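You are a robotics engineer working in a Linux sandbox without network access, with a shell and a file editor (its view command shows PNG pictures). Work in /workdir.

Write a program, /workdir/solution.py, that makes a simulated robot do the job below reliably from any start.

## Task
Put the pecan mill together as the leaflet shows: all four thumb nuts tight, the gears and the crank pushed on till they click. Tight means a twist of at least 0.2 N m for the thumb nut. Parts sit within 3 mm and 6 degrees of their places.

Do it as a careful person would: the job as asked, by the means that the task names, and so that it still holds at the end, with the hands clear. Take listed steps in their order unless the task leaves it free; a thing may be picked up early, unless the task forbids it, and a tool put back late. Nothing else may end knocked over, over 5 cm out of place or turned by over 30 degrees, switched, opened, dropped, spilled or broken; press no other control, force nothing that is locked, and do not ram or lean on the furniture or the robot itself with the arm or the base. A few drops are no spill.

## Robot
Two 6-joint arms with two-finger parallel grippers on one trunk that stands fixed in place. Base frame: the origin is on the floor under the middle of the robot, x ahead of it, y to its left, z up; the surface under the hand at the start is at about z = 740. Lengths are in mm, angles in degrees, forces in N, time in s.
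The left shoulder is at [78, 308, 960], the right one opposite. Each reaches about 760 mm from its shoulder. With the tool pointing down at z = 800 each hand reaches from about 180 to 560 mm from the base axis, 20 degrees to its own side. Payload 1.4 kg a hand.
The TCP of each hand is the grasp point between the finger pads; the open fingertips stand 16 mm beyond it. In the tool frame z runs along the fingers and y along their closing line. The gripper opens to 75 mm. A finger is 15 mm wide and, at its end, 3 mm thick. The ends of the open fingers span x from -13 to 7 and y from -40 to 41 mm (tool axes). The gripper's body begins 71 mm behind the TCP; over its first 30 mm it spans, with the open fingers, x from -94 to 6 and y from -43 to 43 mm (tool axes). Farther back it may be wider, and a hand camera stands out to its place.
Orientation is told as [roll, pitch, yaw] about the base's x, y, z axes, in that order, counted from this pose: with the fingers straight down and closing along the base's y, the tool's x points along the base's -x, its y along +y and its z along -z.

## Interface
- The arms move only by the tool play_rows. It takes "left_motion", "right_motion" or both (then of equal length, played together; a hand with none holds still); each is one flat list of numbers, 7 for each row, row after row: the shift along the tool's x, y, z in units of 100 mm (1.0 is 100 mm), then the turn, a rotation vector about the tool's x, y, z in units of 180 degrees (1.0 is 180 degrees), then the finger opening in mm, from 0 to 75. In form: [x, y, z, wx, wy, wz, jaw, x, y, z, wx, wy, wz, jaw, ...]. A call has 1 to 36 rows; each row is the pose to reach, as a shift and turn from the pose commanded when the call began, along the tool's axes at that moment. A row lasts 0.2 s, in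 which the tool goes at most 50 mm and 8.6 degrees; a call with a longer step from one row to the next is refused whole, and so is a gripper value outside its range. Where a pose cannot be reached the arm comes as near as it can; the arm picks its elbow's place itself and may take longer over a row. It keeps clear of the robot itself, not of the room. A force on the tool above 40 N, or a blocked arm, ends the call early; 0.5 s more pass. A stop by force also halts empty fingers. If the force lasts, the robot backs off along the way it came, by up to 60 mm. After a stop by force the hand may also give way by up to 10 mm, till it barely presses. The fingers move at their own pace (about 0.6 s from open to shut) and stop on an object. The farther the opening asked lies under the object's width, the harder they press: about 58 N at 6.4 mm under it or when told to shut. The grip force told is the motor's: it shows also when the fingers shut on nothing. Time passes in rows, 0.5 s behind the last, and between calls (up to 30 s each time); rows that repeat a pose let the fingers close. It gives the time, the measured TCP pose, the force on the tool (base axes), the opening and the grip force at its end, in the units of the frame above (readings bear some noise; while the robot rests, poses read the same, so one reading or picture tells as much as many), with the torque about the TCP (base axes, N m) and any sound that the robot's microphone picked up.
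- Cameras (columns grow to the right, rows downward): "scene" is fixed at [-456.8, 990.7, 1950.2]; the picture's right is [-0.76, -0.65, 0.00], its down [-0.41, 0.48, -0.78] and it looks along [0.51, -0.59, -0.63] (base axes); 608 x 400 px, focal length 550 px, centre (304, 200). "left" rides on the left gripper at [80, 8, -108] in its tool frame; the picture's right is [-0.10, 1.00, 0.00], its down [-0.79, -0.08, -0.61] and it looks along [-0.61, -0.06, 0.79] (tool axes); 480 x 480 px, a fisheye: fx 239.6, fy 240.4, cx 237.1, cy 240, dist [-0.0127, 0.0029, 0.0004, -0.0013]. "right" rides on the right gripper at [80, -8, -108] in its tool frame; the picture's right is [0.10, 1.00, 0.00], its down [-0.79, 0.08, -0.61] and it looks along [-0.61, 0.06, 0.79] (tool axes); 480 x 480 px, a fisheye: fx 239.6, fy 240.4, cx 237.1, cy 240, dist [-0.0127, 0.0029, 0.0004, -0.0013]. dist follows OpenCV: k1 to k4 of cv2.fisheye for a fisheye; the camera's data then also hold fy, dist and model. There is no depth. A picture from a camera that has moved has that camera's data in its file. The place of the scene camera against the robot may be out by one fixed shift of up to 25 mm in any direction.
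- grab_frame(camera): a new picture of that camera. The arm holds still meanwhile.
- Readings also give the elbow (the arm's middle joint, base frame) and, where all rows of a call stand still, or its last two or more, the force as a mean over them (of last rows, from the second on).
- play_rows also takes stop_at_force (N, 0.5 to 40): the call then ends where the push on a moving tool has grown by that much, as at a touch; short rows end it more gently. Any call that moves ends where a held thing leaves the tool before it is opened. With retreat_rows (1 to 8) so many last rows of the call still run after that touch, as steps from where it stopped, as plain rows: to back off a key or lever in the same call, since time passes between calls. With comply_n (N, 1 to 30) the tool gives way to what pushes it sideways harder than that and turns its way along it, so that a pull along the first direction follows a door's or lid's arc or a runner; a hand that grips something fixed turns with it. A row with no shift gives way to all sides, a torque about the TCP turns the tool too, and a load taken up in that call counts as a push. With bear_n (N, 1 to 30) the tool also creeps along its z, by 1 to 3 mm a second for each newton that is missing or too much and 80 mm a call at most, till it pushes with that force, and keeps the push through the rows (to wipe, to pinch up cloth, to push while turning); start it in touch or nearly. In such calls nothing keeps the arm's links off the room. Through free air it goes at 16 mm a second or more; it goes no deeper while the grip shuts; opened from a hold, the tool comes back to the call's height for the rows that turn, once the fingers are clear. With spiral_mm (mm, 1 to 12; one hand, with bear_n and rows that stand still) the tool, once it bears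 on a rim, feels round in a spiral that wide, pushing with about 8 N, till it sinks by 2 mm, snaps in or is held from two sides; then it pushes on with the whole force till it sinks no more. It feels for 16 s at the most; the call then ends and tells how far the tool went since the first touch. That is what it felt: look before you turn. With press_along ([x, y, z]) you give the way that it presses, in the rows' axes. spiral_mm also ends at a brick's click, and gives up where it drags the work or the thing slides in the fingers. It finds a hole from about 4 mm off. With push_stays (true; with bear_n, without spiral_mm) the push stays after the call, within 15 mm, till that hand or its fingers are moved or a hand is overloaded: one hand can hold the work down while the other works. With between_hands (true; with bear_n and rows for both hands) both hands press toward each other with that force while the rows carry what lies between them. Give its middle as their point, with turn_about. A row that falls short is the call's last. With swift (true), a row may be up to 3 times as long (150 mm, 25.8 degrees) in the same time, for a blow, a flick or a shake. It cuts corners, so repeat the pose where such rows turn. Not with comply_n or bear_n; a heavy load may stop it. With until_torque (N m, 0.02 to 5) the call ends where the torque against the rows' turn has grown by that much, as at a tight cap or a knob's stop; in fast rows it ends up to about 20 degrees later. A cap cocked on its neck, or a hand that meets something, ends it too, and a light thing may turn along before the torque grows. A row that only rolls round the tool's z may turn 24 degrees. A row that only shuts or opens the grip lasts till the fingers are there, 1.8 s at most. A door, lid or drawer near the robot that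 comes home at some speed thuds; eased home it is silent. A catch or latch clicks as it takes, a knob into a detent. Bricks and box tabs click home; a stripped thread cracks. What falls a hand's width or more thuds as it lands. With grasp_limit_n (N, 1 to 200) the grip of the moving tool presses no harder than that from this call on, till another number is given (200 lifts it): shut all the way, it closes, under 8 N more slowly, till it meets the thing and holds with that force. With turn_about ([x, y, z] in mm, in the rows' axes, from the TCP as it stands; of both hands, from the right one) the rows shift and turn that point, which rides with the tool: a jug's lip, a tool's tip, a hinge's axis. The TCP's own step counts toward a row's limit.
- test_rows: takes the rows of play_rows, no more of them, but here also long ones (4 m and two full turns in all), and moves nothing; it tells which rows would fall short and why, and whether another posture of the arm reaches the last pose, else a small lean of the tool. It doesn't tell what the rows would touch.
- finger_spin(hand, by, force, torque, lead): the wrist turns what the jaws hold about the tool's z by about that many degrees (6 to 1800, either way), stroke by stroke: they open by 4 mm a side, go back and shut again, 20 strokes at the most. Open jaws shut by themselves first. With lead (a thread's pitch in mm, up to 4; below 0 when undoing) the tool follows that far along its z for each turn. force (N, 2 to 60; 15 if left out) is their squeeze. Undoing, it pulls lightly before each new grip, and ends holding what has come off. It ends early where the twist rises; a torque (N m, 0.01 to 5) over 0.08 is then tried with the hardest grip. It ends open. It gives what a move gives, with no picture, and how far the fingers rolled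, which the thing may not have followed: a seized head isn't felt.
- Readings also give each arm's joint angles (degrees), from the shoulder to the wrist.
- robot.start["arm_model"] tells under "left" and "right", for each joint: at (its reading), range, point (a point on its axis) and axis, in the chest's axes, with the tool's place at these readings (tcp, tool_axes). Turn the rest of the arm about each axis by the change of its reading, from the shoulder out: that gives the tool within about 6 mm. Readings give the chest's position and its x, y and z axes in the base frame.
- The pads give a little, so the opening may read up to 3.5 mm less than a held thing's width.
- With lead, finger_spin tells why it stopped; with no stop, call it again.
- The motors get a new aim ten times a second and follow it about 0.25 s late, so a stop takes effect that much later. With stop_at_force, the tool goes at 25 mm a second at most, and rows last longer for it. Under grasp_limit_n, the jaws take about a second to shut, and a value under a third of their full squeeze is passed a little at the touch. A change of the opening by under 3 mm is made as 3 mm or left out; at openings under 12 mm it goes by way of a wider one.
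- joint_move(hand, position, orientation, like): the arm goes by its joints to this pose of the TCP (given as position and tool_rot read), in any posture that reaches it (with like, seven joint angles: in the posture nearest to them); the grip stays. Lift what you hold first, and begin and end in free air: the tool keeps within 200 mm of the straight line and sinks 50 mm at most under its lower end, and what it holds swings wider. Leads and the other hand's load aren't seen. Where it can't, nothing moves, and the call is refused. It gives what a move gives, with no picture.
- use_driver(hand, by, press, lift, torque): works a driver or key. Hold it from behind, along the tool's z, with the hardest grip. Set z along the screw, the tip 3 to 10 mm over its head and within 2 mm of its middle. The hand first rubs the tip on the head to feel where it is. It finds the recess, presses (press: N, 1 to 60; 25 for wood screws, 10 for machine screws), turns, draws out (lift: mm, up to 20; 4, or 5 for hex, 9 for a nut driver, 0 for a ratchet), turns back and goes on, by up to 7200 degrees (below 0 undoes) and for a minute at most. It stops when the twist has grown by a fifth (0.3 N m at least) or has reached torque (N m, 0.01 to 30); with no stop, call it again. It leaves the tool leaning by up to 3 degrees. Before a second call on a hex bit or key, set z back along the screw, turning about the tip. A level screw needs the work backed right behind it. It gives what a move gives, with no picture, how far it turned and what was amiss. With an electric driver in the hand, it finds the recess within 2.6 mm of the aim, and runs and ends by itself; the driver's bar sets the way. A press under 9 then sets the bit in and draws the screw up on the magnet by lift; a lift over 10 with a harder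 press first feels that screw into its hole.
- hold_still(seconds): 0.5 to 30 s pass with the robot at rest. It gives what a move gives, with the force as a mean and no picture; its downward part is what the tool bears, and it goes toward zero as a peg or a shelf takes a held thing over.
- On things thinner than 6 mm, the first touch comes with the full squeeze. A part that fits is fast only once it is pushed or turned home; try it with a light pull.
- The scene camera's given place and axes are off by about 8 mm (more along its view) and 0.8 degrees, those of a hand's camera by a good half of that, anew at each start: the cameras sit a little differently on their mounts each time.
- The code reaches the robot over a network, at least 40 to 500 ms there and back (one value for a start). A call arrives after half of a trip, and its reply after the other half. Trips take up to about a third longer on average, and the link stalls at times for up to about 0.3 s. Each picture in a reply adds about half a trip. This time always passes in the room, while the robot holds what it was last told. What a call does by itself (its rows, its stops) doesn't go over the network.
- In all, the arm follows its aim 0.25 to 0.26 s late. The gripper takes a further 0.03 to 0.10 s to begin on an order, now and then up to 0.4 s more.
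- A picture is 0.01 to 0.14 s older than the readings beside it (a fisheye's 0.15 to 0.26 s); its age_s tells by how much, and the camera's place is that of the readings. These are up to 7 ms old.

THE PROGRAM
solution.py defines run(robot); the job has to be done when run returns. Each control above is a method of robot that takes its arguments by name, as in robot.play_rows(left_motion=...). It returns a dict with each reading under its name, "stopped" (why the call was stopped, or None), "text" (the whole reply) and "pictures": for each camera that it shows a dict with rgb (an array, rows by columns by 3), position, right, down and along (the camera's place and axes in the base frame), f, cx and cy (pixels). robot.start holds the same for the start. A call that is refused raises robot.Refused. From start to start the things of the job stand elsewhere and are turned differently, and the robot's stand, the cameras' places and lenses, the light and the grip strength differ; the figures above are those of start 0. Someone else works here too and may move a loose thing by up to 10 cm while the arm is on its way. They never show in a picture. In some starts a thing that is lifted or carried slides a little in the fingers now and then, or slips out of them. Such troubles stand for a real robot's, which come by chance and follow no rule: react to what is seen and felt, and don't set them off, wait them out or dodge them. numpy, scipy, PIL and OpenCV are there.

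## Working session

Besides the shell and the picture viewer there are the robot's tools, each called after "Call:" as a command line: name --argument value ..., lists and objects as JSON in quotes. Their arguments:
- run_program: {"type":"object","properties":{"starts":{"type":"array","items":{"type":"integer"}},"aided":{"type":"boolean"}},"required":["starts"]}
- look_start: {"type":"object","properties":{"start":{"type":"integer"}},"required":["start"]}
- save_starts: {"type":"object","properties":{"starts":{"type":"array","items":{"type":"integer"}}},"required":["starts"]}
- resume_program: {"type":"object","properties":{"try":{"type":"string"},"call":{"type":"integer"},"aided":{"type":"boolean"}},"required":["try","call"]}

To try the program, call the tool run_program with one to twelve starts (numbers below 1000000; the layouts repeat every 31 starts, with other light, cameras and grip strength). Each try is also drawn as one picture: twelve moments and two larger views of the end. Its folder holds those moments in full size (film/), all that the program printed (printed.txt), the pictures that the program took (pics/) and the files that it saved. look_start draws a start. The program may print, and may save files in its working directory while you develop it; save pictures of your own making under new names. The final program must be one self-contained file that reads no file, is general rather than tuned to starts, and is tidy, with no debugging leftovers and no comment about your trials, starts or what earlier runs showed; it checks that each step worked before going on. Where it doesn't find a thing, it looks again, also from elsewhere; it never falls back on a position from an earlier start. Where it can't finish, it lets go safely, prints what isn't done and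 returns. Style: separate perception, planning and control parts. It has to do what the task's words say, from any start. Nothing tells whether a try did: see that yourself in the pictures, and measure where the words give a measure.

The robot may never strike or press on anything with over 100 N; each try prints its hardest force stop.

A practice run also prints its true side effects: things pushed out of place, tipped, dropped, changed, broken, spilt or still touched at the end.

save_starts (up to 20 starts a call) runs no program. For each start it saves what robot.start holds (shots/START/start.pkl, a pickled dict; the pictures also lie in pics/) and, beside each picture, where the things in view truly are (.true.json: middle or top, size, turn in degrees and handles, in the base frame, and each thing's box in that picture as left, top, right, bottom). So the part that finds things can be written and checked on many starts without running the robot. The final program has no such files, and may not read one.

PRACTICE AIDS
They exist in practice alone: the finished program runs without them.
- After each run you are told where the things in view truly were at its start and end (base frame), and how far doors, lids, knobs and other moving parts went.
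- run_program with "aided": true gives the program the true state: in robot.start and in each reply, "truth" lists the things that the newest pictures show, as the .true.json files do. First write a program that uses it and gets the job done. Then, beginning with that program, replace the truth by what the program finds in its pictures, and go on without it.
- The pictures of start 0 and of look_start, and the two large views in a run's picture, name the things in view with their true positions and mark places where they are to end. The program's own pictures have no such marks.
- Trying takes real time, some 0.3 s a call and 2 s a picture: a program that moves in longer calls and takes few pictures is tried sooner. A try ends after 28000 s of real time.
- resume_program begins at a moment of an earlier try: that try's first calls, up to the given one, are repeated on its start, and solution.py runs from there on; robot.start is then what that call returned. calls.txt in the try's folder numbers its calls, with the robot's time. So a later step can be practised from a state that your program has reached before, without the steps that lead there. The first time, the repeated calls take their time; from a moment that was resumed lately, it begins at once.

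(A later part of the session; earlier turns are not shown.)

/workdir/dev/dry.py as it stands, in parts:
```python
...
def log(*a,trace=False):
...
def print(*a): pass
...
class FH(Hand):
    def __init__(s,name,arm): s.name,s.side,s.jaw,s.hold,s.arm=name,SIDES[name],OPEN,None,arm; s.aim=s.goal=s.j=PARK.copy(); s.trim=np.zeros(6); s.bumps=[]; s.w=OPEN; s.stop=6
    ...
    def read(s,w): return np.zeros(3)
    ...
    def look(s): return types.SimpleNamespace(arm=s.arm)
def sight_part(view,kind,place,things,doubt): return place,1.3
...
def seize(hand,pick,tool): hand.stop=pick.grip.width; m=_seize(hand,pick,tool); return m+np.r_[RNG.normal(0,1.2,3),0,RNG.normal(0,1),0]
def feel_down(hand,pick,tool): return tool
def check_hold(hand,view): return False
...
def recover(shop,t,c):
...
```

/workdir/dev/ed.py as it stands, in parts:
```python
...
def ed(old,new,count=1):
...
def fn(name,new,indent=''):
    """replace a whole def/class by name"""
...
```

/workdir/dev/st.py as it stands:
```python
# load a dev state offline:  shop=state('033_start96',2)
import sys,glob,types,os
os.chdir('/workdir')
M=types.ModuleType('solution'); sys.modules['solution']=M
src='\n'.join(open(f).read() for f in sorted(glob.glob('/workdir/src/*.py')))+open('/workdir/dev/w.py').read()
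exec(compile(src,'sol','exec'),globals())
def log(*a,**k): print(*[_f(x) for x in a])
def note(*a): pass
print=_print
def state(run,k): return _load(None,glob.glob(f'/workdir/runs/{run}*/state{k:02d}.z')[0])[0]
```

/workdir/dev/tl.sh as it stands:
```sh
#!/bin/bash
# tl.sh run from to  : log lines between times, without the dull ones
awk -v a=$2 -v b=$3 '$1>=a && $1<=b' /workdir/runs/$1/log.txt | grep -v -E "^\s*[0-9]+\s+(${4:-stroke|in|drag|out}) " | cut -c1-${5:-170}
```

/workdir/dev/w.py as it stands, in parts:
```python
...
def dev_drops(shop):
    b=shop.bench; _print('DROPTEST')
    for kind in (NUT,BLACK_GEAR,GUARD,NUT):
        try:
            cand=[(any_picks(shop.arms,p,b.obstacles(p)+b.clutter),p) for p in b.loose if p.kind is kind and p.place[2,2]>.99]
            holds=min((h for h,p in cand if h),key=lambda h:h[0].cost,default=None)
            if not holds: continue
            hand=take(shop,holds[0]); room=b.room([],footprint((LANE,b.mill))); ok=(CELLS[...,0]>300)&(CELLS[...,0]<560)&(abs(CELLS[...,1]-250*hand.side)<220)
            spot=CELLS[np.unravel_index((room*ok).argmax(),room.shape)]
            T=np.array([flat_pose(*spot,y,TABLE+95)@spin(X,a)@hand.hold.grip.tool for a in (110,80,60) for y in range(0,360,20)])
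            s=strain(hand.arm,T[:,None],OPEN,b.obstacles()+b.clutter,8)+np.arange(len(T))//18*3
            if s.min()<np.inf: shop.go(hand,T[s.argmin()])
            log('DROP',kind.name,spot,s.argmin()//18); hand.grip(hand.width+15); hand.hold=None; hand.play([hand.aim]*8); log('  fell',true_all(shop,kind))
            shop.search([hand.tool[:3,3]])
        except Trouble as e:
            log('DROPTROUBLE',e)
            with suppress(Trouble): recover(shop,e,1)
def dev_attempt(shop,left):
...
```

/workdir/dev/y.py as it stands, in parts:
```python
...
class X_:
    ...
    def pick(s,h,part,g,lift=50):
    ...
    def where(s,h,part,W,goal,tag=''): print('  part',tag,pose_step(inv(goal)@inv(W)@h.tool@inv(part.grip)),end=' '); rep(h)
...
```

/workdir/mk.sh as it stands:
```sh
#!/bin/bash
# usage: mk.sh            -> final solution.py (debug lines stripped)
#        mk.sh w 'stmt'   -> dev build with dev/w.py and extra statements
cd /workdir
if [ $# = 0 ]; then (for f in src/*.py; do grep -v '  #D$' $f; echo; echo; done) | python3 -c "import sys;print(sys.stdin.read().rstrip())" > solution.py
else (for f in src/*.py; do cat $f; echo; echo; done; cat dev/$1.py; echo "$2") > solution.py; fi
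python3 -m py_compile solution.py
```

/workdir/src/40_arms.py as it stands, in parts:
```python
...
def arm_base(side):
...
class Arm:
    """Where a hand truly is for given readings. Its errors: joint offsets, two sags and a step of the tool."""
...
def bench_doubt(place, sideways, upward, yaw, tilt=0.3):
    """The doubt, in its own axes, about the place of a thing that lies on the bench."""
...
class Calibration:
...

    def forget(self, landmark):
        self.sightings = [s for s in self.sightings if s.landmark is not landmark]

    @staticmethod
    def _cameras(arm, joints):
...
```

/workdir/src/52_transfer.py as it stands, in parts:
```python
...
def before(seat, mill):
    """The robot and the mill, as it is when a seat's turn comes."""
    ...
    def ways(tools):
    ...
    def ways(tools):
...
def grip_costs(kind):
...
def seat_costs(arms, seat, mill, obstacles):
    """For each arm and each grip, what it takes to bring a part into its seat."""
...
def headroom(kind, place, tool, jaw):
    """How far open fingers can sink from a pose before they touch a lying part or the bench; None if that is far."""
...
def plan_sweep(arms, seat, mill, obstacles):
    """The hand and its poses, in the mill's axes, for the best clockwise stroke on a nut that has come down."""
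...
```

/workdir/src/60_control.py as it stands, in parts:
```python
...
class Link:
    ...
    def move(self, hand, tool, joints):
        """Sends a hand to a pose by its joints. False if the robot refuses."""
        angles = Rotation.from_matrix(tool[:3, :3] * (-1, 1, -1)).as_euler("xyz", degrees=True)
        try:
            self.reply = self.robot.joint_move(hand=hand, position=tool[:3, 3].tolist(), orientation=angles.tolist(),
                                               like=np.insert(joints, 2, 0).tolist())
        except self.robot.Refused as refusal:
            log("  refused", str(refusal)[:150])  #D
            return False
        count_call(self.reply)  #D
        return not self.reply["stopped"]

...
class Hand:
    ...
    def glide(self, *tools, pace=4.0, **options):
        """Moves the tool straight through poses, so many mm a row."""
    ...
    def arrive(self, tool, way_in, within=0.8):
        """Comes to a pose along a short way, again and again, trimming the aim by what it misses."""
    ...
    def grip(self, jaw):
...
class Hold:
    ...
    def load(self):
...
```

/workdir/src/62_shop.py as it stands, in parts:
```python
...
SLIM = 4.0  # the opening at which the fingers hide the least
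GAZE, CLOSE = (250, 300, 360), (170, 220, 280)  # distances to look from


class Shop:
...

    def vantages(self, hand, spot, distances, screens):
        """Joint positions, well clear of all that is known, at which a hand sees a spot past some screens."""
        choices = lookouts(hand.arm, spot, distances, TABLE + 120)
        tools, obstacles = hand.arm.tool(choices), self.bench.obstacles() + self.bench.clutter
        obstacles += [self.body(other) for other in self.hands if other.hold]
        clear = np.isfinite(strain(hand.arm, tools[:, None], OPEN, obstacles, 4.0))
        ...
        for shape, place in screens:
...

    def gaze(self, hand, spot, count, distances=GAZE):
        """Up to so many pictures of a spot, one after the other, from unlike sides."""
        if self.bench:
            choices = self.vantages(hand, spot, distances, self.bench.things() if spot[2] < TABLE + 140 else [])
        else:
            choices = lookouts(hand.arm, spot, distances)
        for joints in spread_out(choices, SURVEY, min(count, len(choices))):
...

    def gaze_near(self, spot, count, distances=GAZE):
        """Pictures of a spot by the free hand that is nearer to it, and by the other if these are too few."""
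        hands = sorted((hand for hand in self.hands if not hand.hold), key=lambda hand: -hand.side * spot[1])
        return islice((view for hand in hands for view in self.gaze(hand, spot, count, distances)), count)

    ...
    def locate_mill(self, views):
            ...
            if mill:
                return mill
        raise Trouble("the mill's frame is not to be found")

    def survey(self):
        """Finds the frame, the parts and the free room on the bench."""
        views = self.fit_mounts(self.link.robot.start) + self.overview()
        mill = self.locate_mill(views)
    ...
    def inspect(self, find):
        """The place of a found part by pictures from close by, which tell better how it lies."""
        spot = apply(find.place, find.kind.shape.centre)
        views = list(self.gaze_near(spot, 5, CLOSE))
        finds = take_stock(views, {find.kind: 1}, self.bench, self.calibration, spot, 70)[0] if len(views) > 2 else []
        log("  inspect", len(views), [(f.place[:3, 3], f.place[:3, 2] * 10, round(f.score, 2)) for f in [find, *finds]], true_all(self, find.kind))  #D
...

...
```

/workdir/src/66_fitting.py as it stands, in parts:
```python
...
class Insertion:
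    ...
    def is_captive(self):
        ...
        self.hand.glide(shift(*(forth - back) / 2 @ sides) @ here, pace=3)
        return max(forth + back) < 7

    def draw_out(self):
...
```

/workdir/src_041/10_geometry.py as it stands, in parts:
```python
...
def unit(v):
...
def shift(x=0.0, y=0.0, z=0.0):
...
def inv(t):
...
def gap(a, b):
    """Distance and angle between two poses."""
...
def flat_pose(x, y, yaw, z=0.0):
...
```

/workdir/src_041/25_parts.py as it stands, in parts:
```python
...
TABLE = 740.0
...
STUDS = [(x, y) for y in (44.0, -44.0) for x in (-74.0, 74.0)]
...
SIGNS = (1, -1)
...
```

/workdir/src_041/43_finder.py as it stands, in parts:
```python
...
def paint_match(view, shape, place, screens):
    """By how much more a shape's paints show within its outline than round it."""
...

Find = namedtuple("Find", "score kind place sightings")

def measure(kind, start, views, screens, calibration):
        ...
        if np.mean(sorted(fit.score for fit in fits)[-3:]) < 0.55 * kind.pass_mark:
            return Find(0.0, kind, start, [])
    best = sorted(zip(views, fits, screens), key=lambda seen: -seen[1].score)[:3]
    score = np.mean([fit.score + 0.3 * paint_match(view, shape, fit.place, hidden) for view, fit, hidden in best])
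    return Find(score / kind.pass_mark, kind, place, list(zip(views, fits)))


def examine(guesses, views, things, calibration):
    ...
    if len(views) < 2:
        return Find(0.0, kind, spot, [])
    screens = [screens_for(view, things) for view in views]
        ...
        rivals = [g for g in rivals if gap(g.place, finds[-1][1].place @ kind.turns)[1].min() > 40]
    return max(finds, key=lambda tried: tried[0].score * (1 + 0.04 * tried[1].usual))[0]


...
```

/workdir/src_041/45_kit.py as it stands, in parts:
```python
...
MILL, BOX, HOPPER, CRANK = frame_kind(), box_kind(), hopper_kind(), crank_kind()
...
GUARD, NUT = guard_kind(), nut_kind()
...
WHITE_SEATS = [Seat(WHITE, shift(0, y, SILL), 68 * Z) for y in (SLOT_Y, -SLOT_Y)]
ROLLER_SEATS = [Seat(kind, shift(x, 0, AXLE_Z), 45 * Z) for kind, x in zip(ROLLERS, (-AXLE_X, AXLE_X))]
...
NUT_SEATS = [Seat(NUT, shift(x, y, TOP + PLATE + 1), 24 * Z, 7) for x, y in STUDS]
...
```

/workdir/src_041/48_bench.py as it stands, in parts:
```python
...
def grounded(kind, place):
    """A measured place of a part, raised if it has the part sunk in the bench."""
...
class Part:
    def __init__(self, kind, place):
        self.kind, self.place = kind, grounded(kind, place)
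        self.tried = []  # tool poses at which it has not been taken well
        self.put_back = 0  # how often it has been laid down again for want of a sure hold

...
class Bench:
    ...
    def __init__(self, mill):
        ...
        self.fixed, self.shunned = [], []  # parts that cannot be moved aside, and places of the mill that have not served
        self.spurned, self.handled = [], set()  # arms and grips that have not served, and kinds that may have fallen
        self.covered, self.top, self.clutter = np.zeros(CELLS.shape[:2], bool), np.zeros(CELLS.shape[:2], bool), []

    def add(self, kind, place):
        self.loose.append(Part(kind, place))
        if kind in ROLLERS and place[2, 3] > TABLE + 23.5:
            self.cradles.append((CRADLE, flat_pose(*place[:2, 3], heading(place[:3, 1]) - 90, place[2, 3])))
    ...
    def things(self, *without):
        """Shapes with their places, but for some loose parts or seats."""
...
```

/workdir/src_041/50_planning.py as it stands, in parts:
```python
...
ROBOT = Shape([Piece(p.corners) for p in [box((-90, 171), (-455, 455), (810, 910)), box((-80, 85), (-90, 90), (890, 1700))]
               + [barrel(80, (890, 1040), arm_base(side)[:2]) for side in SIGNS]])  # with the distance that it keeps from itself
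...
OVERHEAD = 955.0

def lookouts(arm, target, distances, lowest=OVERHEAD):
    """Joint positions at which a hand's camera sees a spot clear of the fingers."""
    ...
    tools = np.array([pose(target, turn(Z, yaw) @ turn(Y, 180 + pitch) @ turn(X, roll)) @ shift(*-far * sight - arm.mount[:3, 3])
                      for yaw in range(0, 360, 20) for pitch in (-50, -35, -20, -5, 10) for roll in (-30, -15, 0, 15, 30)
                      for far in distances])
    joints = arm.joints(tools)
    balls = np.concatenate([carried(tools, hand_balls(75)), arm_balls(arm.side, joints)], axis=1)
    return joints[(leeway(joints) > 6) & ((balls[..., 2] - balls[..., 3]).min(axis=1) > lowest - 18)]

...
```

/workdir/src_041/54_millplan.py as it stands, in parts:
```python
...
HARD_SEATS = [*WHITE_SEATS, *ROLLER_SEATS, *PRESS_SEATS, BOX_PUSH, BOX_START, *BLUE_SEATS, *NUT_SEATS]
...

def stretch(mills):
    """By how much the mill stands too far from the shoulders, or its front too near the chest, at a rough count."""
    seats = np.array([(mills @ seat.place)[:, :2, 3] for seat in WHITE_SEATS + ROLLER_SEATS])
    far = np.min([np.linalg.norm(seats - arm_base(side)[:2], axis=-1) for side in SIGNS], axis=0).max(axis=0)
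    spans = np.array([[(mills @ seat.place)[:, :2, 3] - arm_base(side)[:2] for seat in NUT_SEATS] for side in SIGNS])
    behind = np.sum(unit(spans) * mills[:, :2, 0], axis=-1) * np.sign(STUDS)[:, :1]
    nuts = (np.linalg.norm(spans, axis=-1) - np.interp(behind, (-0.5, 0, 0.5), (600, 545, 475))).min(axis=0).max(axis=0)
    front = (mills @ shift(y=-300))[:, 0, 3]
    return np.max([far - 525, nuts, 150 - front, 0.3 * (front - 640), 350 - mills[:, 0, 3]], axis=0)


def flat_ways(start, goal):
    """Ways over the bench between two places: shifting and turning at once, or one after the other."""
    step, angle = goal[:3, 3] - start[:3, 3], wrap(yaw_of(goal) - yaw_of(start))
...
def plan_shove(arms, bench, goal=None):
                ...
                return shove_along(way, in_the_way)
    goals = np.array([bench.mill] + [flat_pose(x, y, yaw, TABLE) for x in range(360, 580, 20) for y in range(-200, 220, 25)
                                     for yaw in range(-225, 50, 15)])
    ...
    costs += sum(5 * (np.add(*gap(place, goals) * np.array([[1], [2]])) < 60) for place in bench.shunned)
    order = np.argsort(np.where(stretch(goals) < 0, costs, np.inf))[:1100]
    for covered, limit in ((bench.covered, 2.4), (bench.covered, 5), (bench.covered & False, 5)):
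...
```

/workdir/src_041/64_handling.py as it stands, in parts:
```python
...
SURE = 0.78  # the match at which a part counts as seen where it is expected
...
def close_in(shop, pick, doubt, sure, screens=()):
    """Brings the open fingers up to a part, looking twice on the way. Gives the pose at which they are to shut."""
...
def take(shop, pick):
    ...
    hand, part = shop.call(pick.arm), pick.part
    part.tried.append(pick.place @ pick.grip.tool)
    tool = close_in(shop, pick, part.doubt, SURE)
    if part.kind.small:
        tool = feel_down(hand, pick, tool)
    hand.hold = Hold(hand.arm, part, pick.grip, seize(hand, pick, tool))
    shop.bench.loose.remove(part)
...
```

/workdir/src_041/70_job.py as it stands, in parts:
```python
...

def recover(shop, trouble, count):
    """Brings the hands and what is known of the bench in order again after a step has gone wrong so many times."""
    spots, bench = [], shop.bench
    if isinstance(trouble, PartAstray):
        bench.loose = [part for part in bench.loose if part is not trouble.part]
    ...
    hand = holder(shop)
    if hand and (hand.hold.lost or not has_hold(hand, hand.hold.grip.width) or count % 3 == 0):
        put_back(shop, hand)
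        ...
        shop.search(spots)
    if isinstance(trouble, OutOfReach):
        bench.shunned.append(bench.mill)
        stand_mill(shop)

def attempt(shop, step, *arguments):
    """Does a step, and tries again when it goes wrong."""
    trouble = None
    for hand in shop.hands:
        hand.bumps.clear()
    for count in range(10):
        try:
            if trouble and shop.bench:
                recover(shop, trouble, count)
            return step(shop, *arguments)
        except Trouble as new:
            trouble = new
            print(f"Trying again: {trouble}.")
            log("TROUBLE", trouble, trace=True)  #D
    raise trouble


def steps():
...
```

```bash
cd /workdir; cat > /tmp/e4.py <<'E'
exec(open('/workdir/dev/ed.py').read())
ed('''        return max(forth + back) < 7
''','''        return max(forth + back) < (7 if self.seat.kind is NUT else 9)
''')
fn('attempt','''
def attempt(shop, step, *arguments):
    """Does a step, and tries again when it goes wrong."""
    troubles = []
    for hand in shop.hands:
        hand.bumps.clear()
    while len(troubles) < 12:
        try:
            if troubles and shop.bench:
                recover(shop, troubles)
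            return step(shop, *arguments)
        except Trouble as trouble:
            troubles.append(trouble)
            print(f"Trying again: {trouble}.")
            log("TROUBLE", trouble, trace=True)  #D
    raise troubles[-1]
''')
ed('''def recover(shop, trouble, count):
    """Brings the hands and what is known of the bench in order again after a step has gone wrong so many times."""
    spots, bench = [], shop.bench
''','''def recover(shop, troubles):
    """Brings the hands and what is known of the bench in order again after a step has gone wrong in some ways."""
    spots, bench, trouble = [], shop.bench, troubles[-1]
''')
ed('''or count % 3 == 0):''','''or len(troubles) % 3 == 0):''')
ed('''    if isinstance(trouble, OutOfReach):
        bench.shunned''','''    if isinstance(trouble, OutOfReach) or isinstance(trouble, Awkward) and sum(isinstance(t, Awkward) for t in troubles) % 2 == 0:
        bench.shunned''')
ed("recover(shop,e,1)","recover(shop,[e])")
# ---- tried poses stay with the bench
ed('''    def __init__(self, kind, place):
        self.kind, self.place = kind, grounded(kind, place)
        self.tried = []  # tool poses at which it has not been taken well
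''','''    def __init__(self, kind, place, tried=()):
        self.kind, self.place = kind, grounded(kind, place)
        self.tried = tried  # tool poses at which a part of its kind has not been taken well
''')
ed('''        self.loose.append(Part(kind, place))
''','''        self.loose.append(Part(kind, place, self.tried[kind]))
''')
ed('''        self.spurned, self.handled = [], set()  # arms and grips that have not served, and kinds that may have fallen
''','''        self.spurned, self.handled = [], set()  # arms and grips that have not served, and kinds that may have fallen
        self.tried = defaultdict(list)
''')
fn('feel_down','''
def feel_down(shop, pick, tool, relative):
    """Lowers the open fingers round a small part till they touch it or the bench, and gives the pose at which they are to shut.

    A picture tells in which direction the part lies, and the touch how far off. The touch may shift the part.
    """
    hand, kind, place, jaw = shop.hand(pick.arm), pick.part.kind, tool @ inv(relative), pick.grip.width + 10
    room, ray = headroom(kind, tool @ inv(pick.grip.tool), tool, jaw), unit((place - hand.tool @ hand.arm.mount)[:3, 3])
    if room is None:
        return tool
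    hand.arrive(shift(z=8 - room) @ tool, -4 * Z, 1.5)
    hand.glide(shift(z=-5 - room) @ tool, pace=1.5, force=-1.2 * Z, jaw=jaw)
    higher = (hand.tool - tool)[2, 3] + room + 0.5
    log("  touch", room, round(higher, 1), (hand.tool - tool)[:2, 3], ray)  #D
    place = shift(*higher * ray[:2] * ray[2] / (ray[2] ** 2 + 0.12), higher) @ place
    hand.glide(shift(z=7) @ hand.tool, pace=3)
    seen, match = sight_part(hand.look(), kind, place, shop.bench.things(pick.part), bench_doubt(place, 4, 0.4, 2, 1))
    log("  see again", round(match, 2), (seen - place)[:3, 3])  #D
    tool = (seen if match > 0.7 else place) @ relative
    hand.arrive(tool, -5 * Z, 1.2)
    return tool
''')
ed('''    part.tried.append(pick.place @ pick.grip.tool)
    tool = close_in(shop, pick, part.doubt, SURE)
    if part.kind.small:
        tool = feel_down(hand, pick, tool)
''','''    relative, doubted = inv(part.place) @ pick.place @ pick.grip.tool, sum(gap(tool, part.place)[0] < 70 for tool in part.tried)
    part.tried.append(pick.place @ pick.grip.tool)
    tool = close_in(shop, pick, part.doubt, SURE * 0.85 ** min(doubted, 2))
    if part.kind.small:
        tool = feel_down(shop, pick, tool, relative)
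''')
# ---- ways to look
ed('''def lookouts(arm, target, distances, lowest=OVERHEAD):''','''Outlook = namedtuple("Outlook", "distances pitches lowest")
GAZE = Outlook((250, 300, 360), (-50, -35, -20, -5, 10), TABLE + 120)
CLOSE = GAZE._replace(distances=(170, 220, 280))
SIDELONG = Outlook((165, 195), (-57, -46, -35), TABLE + 55)


def lookouts(arm, target, outlook):''')
ed('''for pitch in (-50, -35, -20, -5, 10) for roll in (-30, -15, 0, 15, 30)
                      for far in distances])''','''for pitch in outlook.pitches for roll in (-30, -15, 0, 15, 30)
                      for far in outlook.distances])''')
ed('''.min(axis=1) > lowest - 18)]''','''.min(axis=1) > outlook.lowest - 18)]''')
ed('''GAZE, CLOSE = (250, 300, 360), (170, 220, 280)  # distances to look from
''','')
ed('''def vantages(self, hand, spot, distances, screens):''','''def vantages(self, hand, spot, outlook, screens):''')
ed('''lookouts(hand.arm, spot, distances, TABLE + 120)''','''lookouts(hand.arm, spot, outlook)''')
ed('''def gaze(self, hand, spot, count, distances=GAZE):''','''def gaze(self, hand, spot, count, outlook=GAZE):''')
ed('''self.vantages(hand, spot, distances, self''','''self.vantages(hand, spot, outlook, self''')
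ed('''lookouts(hand.arm, spot, distances)''','''lookouts(hand.arm, spot, outlook._replace(lowest=OVERHEAD))''')
ed('''def gaze_near(self, spot, count, distances=GAZE):''','''def gaze_near(self, spot, count, outlook=GAZE):''')
ed('''self.gaze(hand, spot, count, distances)), count)''','''self.gaze(hand, spot, count, outlook)), count)''')
ed('''        views = list(self.gaze_near(spot, 5, CLOSE))
''','''        views = list(self.gaze_near(spot, 4, SIDELONG))
        views += self.gaze_near(spot, 5 - len(views), CLOSE._replace(distances=(170, 220)))
''')
ed('''"""The place of a found part by pictures from close by, which tell better how it lies."""''','''"""The place of a found part by pictures from close by and low down, which tell better how it lies."""''')
# ---- choice between ways to lie
ed('''Find = namedtuple("Find", "score kind place sightings")''','''Find = namedtuple("Find", "score kind place sightings likeness", defaults=((), 0.0))''')
ed("return Find(0.0, kind, start, [])","return Find(0.0, kind, start)")
ed("return Find(0.0, kind, spot, [])","return Find(0.0, kind, spot)")
ed('''    best = sorted(zip(views, fits, screens), key=lambda seen: -seen[1].score)[:3]
    score = np.mean([fit.score + 0.3 * paint_match(view, shape, fit.place, hidden) for view, fit, hidden in best])
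    return Find(score / kind.pass_mark, kind, place, list(zip(views, fits)))
''','''    matches = np.array(sorted((fit.score, paint_match(view, shape, fit.place, hidden)) for view, fit, hidden in zip(views, fits, screens)))
    score = matches[-3:].mean(axis=0) @ (1, 0.3) / kind.pass_mark
    return Find(score, kind, place, list(zip(views, fits)), matches.mean(axis=0).sum() if kind.small else score)
''')
ed('''    return max(finds, key=lambda tried: tried[0].score * (1 + 0.04 * tried[1].usual))[0]
''','''    likest = max(finds, key=lambda tried: tried[0].likeness * (1 + (0.02 if kind.small else 0.04) * tried[1].usual))[0]
    return likest._replace(score=max(find.score for find, _ in finds))
''')
E
python3 /tmp/e4.py; ./mk.sh; python3 dev/names.py; cat dev/dry.py; cat dev/i2.py | head -40
```

```text
undefined set()
unused {None, 'forget', 'refusal', '_'}
# kinematic dry run of the real control flow with perfect perception:  dry.py [n...]
exec(open('/workdir/dev/st.py').read())
import pickle
K={k.name:k for k in KIT}; OUT=[]; RNG=np.random.default_rng(int(os.environ.get('SEED',0)))
def log(*a,trace=False):
    if a[0] in('take','lay','hand over','rake','shove','drag','put back','TROUBLE','insert','FAILED'): OUT.append(' '.join(_f(x) for x in a[:5 if a[0] in('shove','take') else 3 if a[0] in ('lay','rake') else 2]).replace('.0',''))
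    if a[0]=='  braces' and a[1]==0: OUT.append('NOBRACE')
def print(*a): pass
class L:
    heard=''; clicked=False
class FH(Hand):
    def __init__(s,name,arm): s.name,s.side,s.jaw,s.hold,s.arm=name,SIDES[name],OPEN,None,arm; s.aim=s.goal=s.j=PARK.copy(); s.trim=np.zeros(6); s.bumps=[]; s.w=OPEN; s.stop=6
    joints=property(lambda s:s.j); width=property(lambda s:s.w)
    def read(s,w): return np.zeros(3)
    def play(s,aims,jaw=None):
        s.j=s.aim=np.clip(s.goal,LIMITS[:,0],LIMITS[:,1])
        if jaw is not None: s.jaw=float(np.ravel(jaw)[-1]); s.w=s.jaw or s.stop
    def look(s): return types.SimpleNamespace(arm=s.arm)
def sight_part(view,kind,place,things,doubt): return place,1.3
_seize=seize
def seize(hand,pick,tool): hand.stop=pick.grip.width; m=_seize(hand,pick,tool); return m+np.r_[RNG.normal(0,1.2,3),0,RNG.normal(0,1),0]
def feel_down(hand,pick,tool): return tool
def check_hold(hand,view): return False
def look_from_aside(*a): pass
def confirm(*a): pass
def look_at_seat(shop,view,seat,wanted): return shop.bench.mill,pose_step(inv(wanted)@shop.bench.seated[seat])
Shop.look_at_mill=lambda s,h,v,a=3,b=1: s.bench.mill@(flat_pose(*RNG.normal(0,2.5,2),RNG.normal(0,1.5)) if a==8 else shift(*RNG.normal(0,1.5,3)))
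Insertion.feel_in=lambda s:(s.move_to(0),True)[1]; Insertion.is_captive=lambda s:True
def press_against(shop,ins,brace):
    h=shop.other(ins.hand)
    if brace is not None: grasp_mill(shop,h,brace,BRACE_JAW); h.release(BRACE_JAW)
    shop.link.clicked=True
_put=put_in
def put_in(shop,seat): shop.link.clicked=False; _put(shop,seat)
Strokes.run_down=lambda s:setattr(s,'turned',6.5); Strokes.tighten=lambda s:True
_rake=plan_rake; PEND=[]
def plan_rake(arms,b,part):
    r=_rake(arms,b,part)
    if r: PEND.append((part.kind,shift(*.8*r.step)@part.place))
    return r
_pb=put_back
def put_back(shop,hand): PEND.append((hand.hold.kind,hand.hold.part.place)); _pb(shop,hand)
_rec=recover
def recover(shop,t,c):
    if isinstance(t,PartAstray): PEND.append((t.part.kind,t.part.place))
    _rec(shop,t,c)
def _search(s,spots,views=None):
    while PEND:
        k,p=PEND.pop()
        if k in s.lacking(): s.bench.add(k,p)
Shop.search=_search
def true_seat(*a): return ''
def one(n):
    A,M,P,B=pickle.load(open(f'/workdir/data/full{n}.pkl','rb')); arms=[Arm(s,a[0]) for s,a in zip((1,-1),A)]
    for a,(mo,e) in zip(arms,A): a.errors=e
    b=Bench(M)
    for k,pl in P: b.add(K[k],pl)
    b.chart(B>.5); OUT.clear(); PEND.clear()
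    for k,c in b.lacking().items():
        OUT.append(f'LACK {k.name}')
    s=object.__new__(Shop); s.link=L(); s.hands=[FH(nm,a) for nm,a in zip(SIDES,arms)]; s.arms=arms; s.bench=b; s.chance=np.random.default_rng(0)
    s.calibration=types.SimpleNamespace(doubt=lambda v,p:0); t=time.process_time(); fails=0
    for name,step,*args in list(steps())[1:]:
        if step in(put_in,screw_down) and args[0] not in b.seated and args[0].kind in s.lacking() and not any(p.kind is args[0].kind for p in b.loose): b.seated[args[0]]=args[0].place; continue
        try: attempt(s,step,*args)
        except Trouble as e:
            log('FAILED',name); fails+=1; break
        except Exception: OUT.append('CRASH '+traceback.format_exc()[-400:]); fails+=1; break
    open(f'/workdir/data/dry{n}.txt','w').write('\n'.join(OUT)); c=lambda w:sum(o.startswith(w) for o in OUT)
    _print(n,'FAIL'*fails,f"take {c('take')} meet {c('hand over')} drag {c('drag')} rake {c('rake')} t{time.process_time()-t:.0f}",[o[8:60] if o[0]=='T' else o for o in OUT if o.startswith(('TROUBLE','FAILED','CRASH','NOBRACE','LACK'))][:6],flush=True)
if __name__=='__main__':
    import multiprocessing as mp
    with mp.Pool(int(os.environ.get('J',2))) as p: p.map(one,[int(a) for a in sys.argv[1:]] or range(62,93),1)
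exec(open('/workdir/dev/pics.py').read())
def hyps(kind,spot):
    for r,rest in enumerate(kind.rests+kind.tumbles):
        for yaw in np.arange(0,max(rest.period,1),30):
            p=spin(Z,yaw)@rest.place; c=apply(p,kind.shape.centre)
            yield r,shift(spot[0]-c[0],spot[1]-c[1],TABLE)@p
out=[]
for f in sorted(glob.glob('runs/041_start*/log.txt')):
    run=f.split('/')[1]; L=open(f).read().splitlines()
    for i,l in enumerate(L):
        m=re.match(r'\s*(\d+) take (thumb nut|black gear|brass gear) \[(.*?)\] (-?1) cost \S+ jaw (\S+)',l)
        if not m or not ' see ' in L[i+1]: continue
        pos=np.array(m.group(3).split(),float); t=float(L[i+1].split()[0])
        if abs(pos[2]-740)>1 and abs(pos[2]-757)>.6 and abs(pos[2]-760)>.6: continue
        shop=state_at(run,t); kind=next(k for k in KIT if k.name==m.group(2)); v=view_at(shop,run,t,float(m.group(5)))
        spot=np.r_[pos[:2],750]; el=np.degrees(np.arcsin(unit(v.camera[:3,3]-spot)[2])); d=np.linalg.norm(v.camera[:3,3]-spot); r=[]
        for _,p in hyps(kind,spot):
            if abs(p[2,2])>.99:
                doubt=bench_doubt(p,6,.3,4)+shop.calibration.doubt(v,p); sc=screens_for(v,[])
                fit=search_shape(v,kind.shape,inv(v.camera)@p,doubt,sc,24); r+=[fit.score,paint_match(v,kind.shape,fit.place,sc)]
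        out.append((kind.name,round(el),round(d),run[-3:],t,pos[2],*np.round(r,2)))
for o in sorted(out): print(*o, '  d=%.2f %.2f'%(o[6]-o[8],o[7]-o[9]))
```

```bash
cd /workdir; cat > /tmp/e5.py <<'E'
exec(open('/workdir/dev/ed.py').read())
ed('''        except self.robot.Refused as refusal:
            log("  refused", str(refusal)[:150])  #D
''','''        except self.robot.Refused:
            log("  refused", str(sys.exc_info()[1])[:150])  #D
''')
ed('''    def forget(self, landmark):
        self.sightings = [s for s in self.sightings if s.landmark is not landmark]

''','')
ed('''    return mill




def drag''','''    return mill


def drag''')
E
python3 /tmp/e5.py; sed -i 's/^def feel_down(hand,pick,tool)/def feel_down(shop,pick,tool,rel)/; s/^def recover(shop,t,c):/def recover(shop,c):\n    t=c[-1]/; s/_rec(shop,t,c)/_rec(shop,c)/; s/s.bumps=\[\]; s.w=OPEN/s.bumps=[]; s.adrift=False; s.w=OPEN/' dev/dry.py
cat > dev/map.py <<'E'
exec(open('/workdir/dev/st.py').read())
import multiprocessing as mp,pickle
A,M,P,B=pickle.load(open('/workdir/data/full70.pkl','rb')); arms=[Arm(s,a[0]) for s,a in zip((1,-1),A)]
def one(g):
    mill=flat_pose(*g,TABLE)
    def obs(seat): return [(ROBOT, shift(x=10))] + before(seat, mill)[1:]
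    def c(seat): return seat_costs(arms, seat, mill, obs(seat))[:, seat.kind.handy | (seat.kind is CRANK)].min()-grip_costs(seat.kind)[seat.serving].min()
    r=[c(s) for s in HARD_SEATS]
    sw=[plan_sweep(arms,s,mill,obs(s)).rating for s in NUT_SEATS] if max(r)<6 else [-np.inf]*4
    return g,stretch(mill[None])[0],r,sw
G=[(x,y,a) for x in range(360,541,30) for y in range(-200,201,50) for a in range(-225,50,15)]
G=[g for g in G if stretch(flat_pose(*g,TABLE)[None])[0]<5]; print(len(G),flush=True)
t=time.time()
with mp.Pool(2) as p: R=p.map(one,G,4)
pickle.dump(R,open('/workdir/data/map.pkl','wb')); print(time.time()-t)
E
OMP_NUM_THREADS=1 timeout 570 python3 dev/map.py
```

```text
373
419.4267280101776
```

```bash
cd /workdir; cat > /tmp/m.py <<'E'
import pickle,numpy as np
R=pickle.load(open('/workdir/data/map.pkl','rb'))
names='W W R R G G C push start B B N N N N'.split(); code='wwrrghcpsbbnnnn'
D={g:(s,np.array(r),np.array(sw)) for g,s,r,sw in R}
for a in range(-225,50,15):
    rows=[]
    for x in range(360,541,30):
        s=''
        for y in range(-200,201,50):
            d=D.get((x,y,a))
            s+='  ' if d is None else (('##' if np.isfinite(d[2]).all() else 'S ') if d[1].max()<2.4 else code[d[1].argmax()]+(str(int(d[1].max())) if d[1].max()<9 else 'X'))
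        rows.append(s)
    print(f'{a:5d}','|'.join(rows))
E
python3 /tmp/m.py
```

```text
 -225 ########gXgXgXgXgX|######gXgXgXgXgXgX|##h2gXgX      gXgX|                  |                  |                  |                  
 -210 ############g3gXgX|######      gXgXgX|####          gXgX|                  |                  |                  |                  
 -195 ################g3|######      ####gX|####          ##gX|                gX|                  |                  |                  
 -180 ##################|######  ##  ######|####          ####|                  |                  |                  |                  
 -165 ##################|######      ######|####          ####|##                |                  |                  |                  
 -150 hXhXhXhXhXhXhXhXhX|######      ######|####          ####|                  |                  |                  |                  
 -135 gXgXgXgXgXgXgXgXgX|hXhXhXhXhXhXhXhXhX|####      h2######|                ##|                  |                  |                  
 -120                   |                  |hXhXhXgXgXgXgXgXhX|        hXgXwXhXhX|            wXwX  |                  |                  
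 -105                   |                  |                  |hXgXgXgXgXwXgXgXgX|      r2    wXwXwX|              wXwX|                  
  -90                   |                  |                  |gXgXgXgXwXgXgXgXgX|hXg7h5wX  wXg6h8g8|                  |                  
  -75                   |                  |                  |gXgXgXwXgXgXgXgXgX|wXwXwX    r2      |wXwX              |                  
  -60                   |                  |gXgXgXgXgXgXgXgXgX|##gXwXhX##        |  wXwX            |                  |                  
  -45 gXgXgXgXgXgXgXgXgX|gXgXgXgXgXgXgXgXgX|########      ####|##                |                  |                  |                  
  -30 sXsXsXsXs2########|######      ######|####          ####|                  |                  |                  |                  
  -15 ##################|######      ######|####          ####|                ##|                  |                  |                  
    0 ##################|######  ##  ######|####          ####|                  |                  |                  |                  
   15 hX################|gX####      ######|gX##          ####|gX                |                  |                  |                  
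   30 gXgXhX############|gXgXgX      ######|gXgX          ####|                  |                  |                  |                  
   45 gXgXgXgXgXhX######|gXgXgXgXgXgXhX####|gXgX      gXgXh2##|                  |                  |                  |                  
```

```bash
cd /workdir; cat > /tmp/e6.py <<'E'
exec(open('/workdir/dev/ed.py').read())
fn('stretch','''
def stretch(mills):
    """By how much the mill stands too far from the shoulders, or its front too near the chest or averted, at a rough count."""
    def spans(*places):
        return np.array([[(mills @ place)[:, :2, 3] - arm_base(side)[:2] for place in places] for side in SIGNS])

    far = np.linalg.norm(spans(*[seat.place for seat in WHITE_SEATS + ROLLER_SEATS]), axis=-1).min(axis=0).max(axis=0)
    studs, front = spans(*[seat.place for seat in NUT_SEATS]), spans(shift(y=-300))[:, 0]
    behind = np.sum(unit(studs) * mills[:, :2, 0], axis=-1) * np.sign(STUDS)[:, :1]
    nuts = (np.linalg.norm(studs, axis=-1) - np.interp(behind, (-0.5, 0, 0.5), (600, 545, 475))).min(axis=0).max(axis=0)
    facing = np.sum(unit(front) * mills[:, :2, 1], axis=-1).max(axis=0)
    return np.max([far - 525, nuts, 140 - front[0, :, 0], -300 * (facing + 0.5), 350 - mills[:, 0, 3]], axis=0)
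''')
E
python3 /tmp/e6.py; cp data/map.pkl data/map0.pkl
sed -i 's/^G=\[(x,y,a).*/G=[(x,y,a) for x in range(420,541,30) for y in (-300,-250,250,300) for a in range(-255,80,15)]+[(x,y,a) for x in (420,450) for y in range(-200,201,50) for a in range(-210,35,15) if stretch(flat_pose(x,y,a,TABLE)[None])[0]>5 and abs(y)>=100]/; s/<5\]; print/<25]; print/' dev/map.py; OMP_NUM_THREADS=1 timeout 570 python3 dev/map.py
cat > /tmp/m.py <<'E'
exec(open('/workdir/dev/st.py').read())
import pickle
R=pickle.load(open('/workdir/data/map.pkl','rb'))+pickle.load(open('/workdir/data/map0.pkl','rb'))
code='wwrrghcpsbbnnnn'
D={g:(stretch(flat_pose(*g,TABLE)[None])[0],np.array(r),np.array(sw)) for g,s,r,sw in R}
for a in range(-255,80,15):
    rows=[]
    for x in range(390,511,30):
        s=''
        for y in range(-300,301,50):
            d=D.get((x,y,a))
            s+='  ' if d is None else ((('##' if d[0]<0 else '++') if np.isfinite(d[2]).all() else 'S ') if d[1].max()<2.4 else '. ' if d[0]>0 else code[d[1].argmax()]+(str(int(d[1].max())) if d[1].max()<9 else 'X'))
        rows.append(s)
    print(f'{a:5d}','|'.join(rows))
E
python3 /tmp/m.py
```

```text
198
236.65313482284546
 -255                           |                          |                          |                          |                          
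 -240                           |gXgX                      |gXgX                      |. .                       |                          
 -225     ######. . . . . .     |##p2##h2gX.       . .     |gXpX                      |                          |                          
 -210     ######      . . .     |########++        . .     |++++++++                  |                          |                          
 -195     ######      ##++.     |######++++      ++++.     |##++++            ++.     |                          |                          
 -180     ######  ++  ####++    |######++++      ++++##++  |####++              ++.   |++                      . |                          
 -165     ######      ######    |########++      ++++##c8. |####++++            ++. c8|                          |                          
 -150     ######      ######    |########++      ++######h8|++++++++          ++++. . |                          |                          
 -135     . . . . . . . . .     |######++++    h2######h8c8|##++++          ++++++h8h8|                          |                          
 -120                           |    . . . . . . . . .     |. . .       . . . . . . . |++              . .   . . |                          
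 -105                           |                          |    . . . . . . . . .     |. .       .     . . . . . |.                 wXwX. . 
  -90                           |                          |    . . . . . . . . .     |. . . . . .   . . . . . . |wXwX                  wXwX
  -75                           |                          |    . . . . . . . . .     |. . . . .     .       . . |. . wXwX                . 
  -60                           |    . . . . . . . . .     |. . ++. . . ++      ++++++|. .   . .               ++|                          
  -45     . . . . . . . . .     |h8h8########    ++++######|h8h8++++++          ++++##|                          |                          
  -30     ######      ######    |h8######++      ++########|. . ++++          ++++++++|                          |                          
  -15     ######      ######    |. c8##++++      ++########|c8. ++            ++++####|                          |                          
    0     ++####  ++  ######    |  ++##++++      ++++######|  . ++              ++####|.                       ++|                          
   15     . ++##      ######    |    . ++++      ++++######|    . ++            ++++##|                          |                          
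   30     . . .       ######    |    . .         ++########|                  ++++++++|                          |                          
   45     . . . . . . hX####    |    . .       . gXh2##p2##|                      pXhX|                          |                          
   60                           |                      gXgX|                      gXgX|                      . . |                          
   75                           |                          |                          |                          |                          
```

```bash
cd /workdir; cat > /tmp/e7.py <<'E'
exec(open('/workdir/dev/ed.py').read())
ed("140 - front[0, :, 0], -300 * (facing + 0.5), 350 - mills[:, 0, 3]], axis=0)","4 * (138 - front[0, :, 0]), -900 * (facing + 0.5), 4 * (350 - mills[:, 0, 3])], axis=0)")
ed("for x in range(360, 580, 20) for y in range(-200, 220, 25)","for x in range(360, 500, 15) for y in range(-250, 270, 25)")
ed("np.where(stretch(goals) < 0, costs, np.inf))[:1100]","np.where(stretch(goals) < 20, costs, np.inf))[:1300]")
E
python3 /tmp/e7.py; python3 - <<'E'
exec(open('/workdir/dev/st.py').read())
goals=np.array([flat_pose(x, y, yaw, TABLE) for x in range(360, 500, 15) for y in range(-250, 270, 25) for yaw in range(-225, 50, 15)])
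print(len(goals),(stretch(goals)<20).sum(),(stretch(goals)<0).sum())
E
mkdir -p data/old; cp data/dry*.txt data/old/; (OMP_NUM_THREADS=1 J=2 python3 dev/dry.py $(seq 64 94) > /tmp/dry.out 2>&1 &) ; sleep 1; grep -n "UNSEEN" runs/041*/log.txt | cut -c1-100; dev/tl.sh 041_start136 0 1500 "mill|held|see|in " 170 | head -90
```

```text
3990 1206 794
runs/041_start136/log.txt:161: 1113 UNSEEN white bearing
runs/041_start139/log.txt:480: 2950 UNSEEN thumb nut
    0 STEP 0 finding the parts calls 0 cpu 2
  121   route lacks 18 4 False
  136 stock [536.9 149.0] -163 lacking [] [[1.2 -0.7 -1.3 -3.3 0.1 -0.2 0.4 0.9 1.9 -0.3 -0.8 0.0 -0.3 0.0] [-2.2 -0.7 -1.8 0.3 -2.1 -0.2 0.5 1.9 0.9 0.3 -1.1 0.1 -0.3 -0
  136 STEP 1 standing the frame within reach calls 50 cpu 29
  136 shove [480.0 125.0] -90 12 [thumb nut]
  136 take thumb nut [382.0 206.0 740.0] 1 cost 1.5 jaw 40 z [-0.0 -0.0 -1.0]
  184   touch 5.5 1.2 [-0.1 1.4] [0.3 0.4 -0.9]
  188   shut [0.4 -0.4 -0.5 0.2 0.2 0.2] w 24.5
  190 lay thumb nut [328.0 48.0 740.0]
  205   down [-0.7 -0.4 2.2 -0.0 -0.0 0.2]
  211 drag 1 6 12 12 to [480.0 125.0] -90
  224   drag [1.0 -1.0 0.4] 0.4 [0.2 -0.1 0.0] [9.1 4.2 -3.5] 5.8 [[[521.0 165.0 824.0] -161.0 0]]
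  226   drag [-3.7 -2.9 0.2] 0.3 [-0.4 -0.6 0.0] [12.2 3.5 -4.0] 5.8 [[[521.0 164.0 824.0] -162.0 0]]
  227   drag [-1.5 -2.5 -0.1] 0.4 [-0.6 -0.9 0.0] [12.0 3.7 -4.6] 5.8 [[[514.0 162.0 824.0] -161.0 0]]
  229   drag [-1.2 -2.4 -0.2] 0.6 [-0.8 -1.2 0.0] [10.2 4.7 -5.1] 5.8 [[[508.0 160.0 824.0] -161.0 0]]
  231   drag [-3.1 -3.3 -0.1] 0.6 [-1.2 -1.7 0.0] [10.9 6.9 -4.4] 5.8 [[[505.0 158.0 824.0] -161.0 0]]
  233   drag [-1.8 -2.5 -0.3] 0.4 [-1.4 -2.0 -0.0] [10.9 5.6 -3.7] 5.8 [[[499.0 155.0 824.0] -161.0 0]]
  235   drag [-0.7 -1.6 -0.4] 0.9 [-1.4 -2.1 -0.0] [10.4 5.6 -3.8] 5.8 [[[492.0 152.0 824.0] -161.0 0]]
  237   drag [-0.8 -1.4 -0.3] 0.6 [-1.5 -2.2 -0.0] [10.5 6.1 -3.5] 5.8 [[[488.0 150.0 824.0] -161.0 0]]
  238   drag [-1.4 -1.4 -0.2] 0.7 [-1.6 -2.3 -0.1] [11.9 5.3 -4.6] 5.8 [[[483.0 147.0 824.0] -161.0 0]]
  240   drag [-0.5 -0.1 -0.2] 0.9 [-1.6 -2.2 -0.1] [12.0 5.7 -3.7] 5.8 [[[477.0 144.0 824.0] -161.0 0]]
  242   drag [-1.3 0.5 0.4] 1.5 [-1.7 -2.0 -0.0] [8.1 4.4 -3.9] 5.8 [[[474.0 141.0 824.0] -158.0 0]]
  244   drag [-1.2 -0.0 1.5] 1.1 [-1.8 -1.9 0.1] [9.0 4.1 -4.4] 5.8 [[[471.0 139.0 824.0] -157.0 0]]
  246   drag [-1.4 3.7 2.0] 1.5 [-1.9 -1.3 0.2] [2.6 0.5 -6.1] 5.8 [[[469.0 135.0 824.0] -151.0 0]]
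  248   drag [-1.1 3.4 2.2] 1.0 [-2.0 -0.7 0.3] [1.8 1.9 -7.3] 6.1 [[[468.0 132.0 824.0] -145.0 0]]
  250   drag [-1.4 4.6 1.9] 1.4 [-2.1 0.0 0.4] [1.8 -0.4 -7.6] 6.1 [[[468.0 131.0 824.0] -138.0 0]]
  252   drag [-2.1 5.0 1.6] 1.4 [-2.3 0.8 0.5] [1.7 -0.7 -8.0] 6.1 [[[468.0 129.0 824.0] -132.0 0]]
  254   drag [-3.9 3.4 0.8] 1.1 [-2.8 1.2 0.5] [2.8 -1.6 -9.4] 6.1 [[[470.0 131.0 824.0] -125.0 0]]
  255   drag [-3.2 1.6 0.3] 1.5 [-3.1 1.4 0.5] [1.0 -1.7 -8.4] 6.1 [[[469.0 132.0 824.0] -117.0 0]]
  257   drag [-1.8 -0.9 0.4] 1.3 [-3.3 1.2 0.5] [2.7 -2.6 -7.3] 6.1 [[[468.0 134.0 824.0] -111.0 0]]
  259   drag [-0.9 -2.4 0.8] 1.8 [-3.2 0.8 0.5] [3.1 -0.9 -7.8] 6.1 [[[467.0 135.0 824.0] -105.0 0]]
  261   drag [-0.0 -4.3 0.1] 1.8 [-3.1 0.1 0.5] [2.2 -0.4 -7.0] 6.1 [[[466.0 137.0 824.0] -97.0 0]]
  263   drag [0.8 -4.5 -0.2] 2.5 [-2.8 -0.6 0.5] [1.1 1.6 -7.3] 6.1 [[[465.0 138.0 824.0] -90.0 0]]
  265   drag [0.7 -3.5 -0.4] 2.3 [-2.5 -1.1 0.4] [-0.2 1.8 -7.3] 6.1 [[[464.0 138.0 824.0] -90.0 0]]
  270 shove [480.0 127.0] -91 2 []
  270 take thumb nut [309.0 199.0 740.0] 1 cost 1.4 jaw 40 z [-0.0 -0.0 -1.0]
  292   touch 5.5 1.9 [-0.7 -2.7] [0.1 -0.5 -0.9]
  296   shut [0.2 -0.8 0.6 -0.1 -0.3 0.1] w 25.9
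  304 DROP thumb nut [376.0 268.0] 2
  308   fell [[[411.0 -19.0 748.0] 85.0 0] [[646.0 18.0 748.0] 30.0 0]]
  364   inspect 5 [[[452.5 305.9 757.0] [0.0 0.0 -10.0] 1.09] [[450.8 307.4 757.0] [-0.0 0.0 -10.0] 1.15]] [[[411.0 -19.0 748.0] 85.0 0] [[646.0 18.0 748.0] 30.0 0]]
  364 search 0 3 [[thumb nut [453.0 306.0 757.0] 1.09]] doubtful []
  364 take black gear [356.0 3.0 740.0] -1 cost 1.2 jaw 34 z [0.0 0.0 -1.0]
  385   touch 0.5 5.6 [-0.4 -0.9] [-0.3 0.3 -0.9]
  389   shut [-0.1 -0.9 -0.5 0.2 -0.0 -0.1] w 19.4
  407 DROP black gear [544.0 -376.0] 1
  410   fell [[[543.0 -375.0 750.0] -44.0 0]]
  461   inspect 5 [[[539.2 -388.1 740.0] [0.0 -0.0 10.0] 1.29] [[537.0 -386.8 740.0] [0.0 -0.0 10.0] 1.23]] [[[543.0 -375.0 750.0] -44.0 0]]
  461 search 0 3 [[black gear [539.0 -388.0 740.0] 1.29]] doubtful []
  461 take finger guard [527.0 -256.0 740.0] -1 cost 0.4 jaw 27.6 z [0.6 -0.3 -0.8]
  473   shut [0.7 -1.2 -0.3 -0.2 -0.1 -0.4] w 13.0
  475 DROP finger guard [556.0 -276.0] 0
  478   fell [[[525.0 -238.0 762.0] 1.0 0]]
  523   inspect 5 [[[523.4 -249.3 740.0] [-0.0 0.0 10.0] 1.39] [[523.6 -250.4 739.9] [-0.0 0.0 10.0] 1.56]] [[[525.0 -238.0 762.0] 1.0 0]]
  523 search 0 3 [[finger guard [523.0 -249.0 740.0] 1.39]] doubtful []
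  523 take thumb nut [328.0 48.0 740.0] 1 cost 1.5 jaw 40 z [-0.0 -0.0 -1.0]
  540 DROPTROUBLE the thumb nut is not where it was
  588   route lacks 18 6 True
  614   inspect 5 [[[372.3 -16.9 740.0] [0.0 -0.0 10.0] 1.1] [[371.0 -7.8 740.0] [0.0 0.0 10.0] 1.22]] [[[411.0 -19.0 748.0] 85.0 0] [[646.0 18.0 748.0] 30.0 0]]
  614 search 0 3 [[thumb nut [372.0 -17.0 740.0] 1.1]] doubtful []
  614 STEP 2 putting the catch box in calls 255 cpu 66
  614 take catch box [418.0 358.0 740.0] 1 cost 2.5 jaw 17.2 z [0.0 -0.2 -1.0]
  633   shut [-0.4 0.6 1.2 0.0 -0.0 0.3] w 3.2
  635 insert catch box left z [0.0 -0.2 -1.0]
  648   mouth [-0.9 -119.0 28.5] [TRUE [[-0.0 -115.0 30.0] 1 1 [747.0 794.0]]]
  650   in 44.8 48.4 [-0.8 -0.0 -0.6]
  651   in 40.4 42.4 [-0.1 -0.0 -0.8]
  652   in 34.4 37.5 [-0.7 -0.0 -0.7]
  654   in 29.5 31.5 [-1.2 -0.0 -0.6]
  655   in 23.5 26.3 [-0.5 -0.0 -0.7]
  656   in 18.3 20.8 [-1.4 -0.0 -0.7]
  658   in 12.8 14.9 [-0.1 -0.0 -0.7]
  659   in 6.9 9.1 [-1.8 -0.0 -0.5]
  660   in 1.1 2.8 [-0.5 -0.0 -0.8]
  662   in -3 -1.3 [-2.0 0.0 -0.4]
  667   confirm catch box 1.1 [0.1 3.4 0.4 -0.7 -1.5 0.4] [TRUE [[-0.0 -61.0 30.0] 1 0 [748.0 792.0]]]
  667 STEP 3 sliding the catch box home calls 285 cpu 67
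  667 push left [0.8 0.3 -0.6] 1.1
  678   confirm catch box 1.57 [1.1 -43.5 -0.1 -1.3 -0.3 -1.6] [TRUE [[-0.0 -61.0 30.0] 1 0 [748.0 792.0]]]
  688   confirm catch box 1.51 [1.0 0.3 1.2 1.2 0.1 -2.2] [TRUE [[-0.0 -22.0 30.0] 0 0 [748.0 792.0]]]
  688   pushed -2.7 [1.0 0.3 1.2 1.2 0.1 -2.2]
  688 STEP 4 putting the white bearing in calls 294 cpu 68
  688 take white bearing [439.0 572.0 740.0] 1 cost 3.7 jaw 24 z [-0.0 0.5 -0.9]
  704   shut [0.7 0.1 -0.8 0.1 0.2 0.2] w 9.4
  707 insert white bearing left z [-0.0 -0.5 -0.9]
  723   aside 0.47 0.77 1.1 [-0.0 0.2 -3.6 2.1 -0.5 -0.4]
  730 TROUBLE the left arm is too short @put_in>insert>arrive>glide>follow>straining
  730 lay white bearing [436.0 360.0 740.0]
  742   down [-1.1 -0.6 -1.8 -0.2 0.2 -0.0]
  747 take white bearing [436.0 360.0 740.0] 1 cost 8.6 jaw 24 z [0.5 -0.2 -0.9]
```

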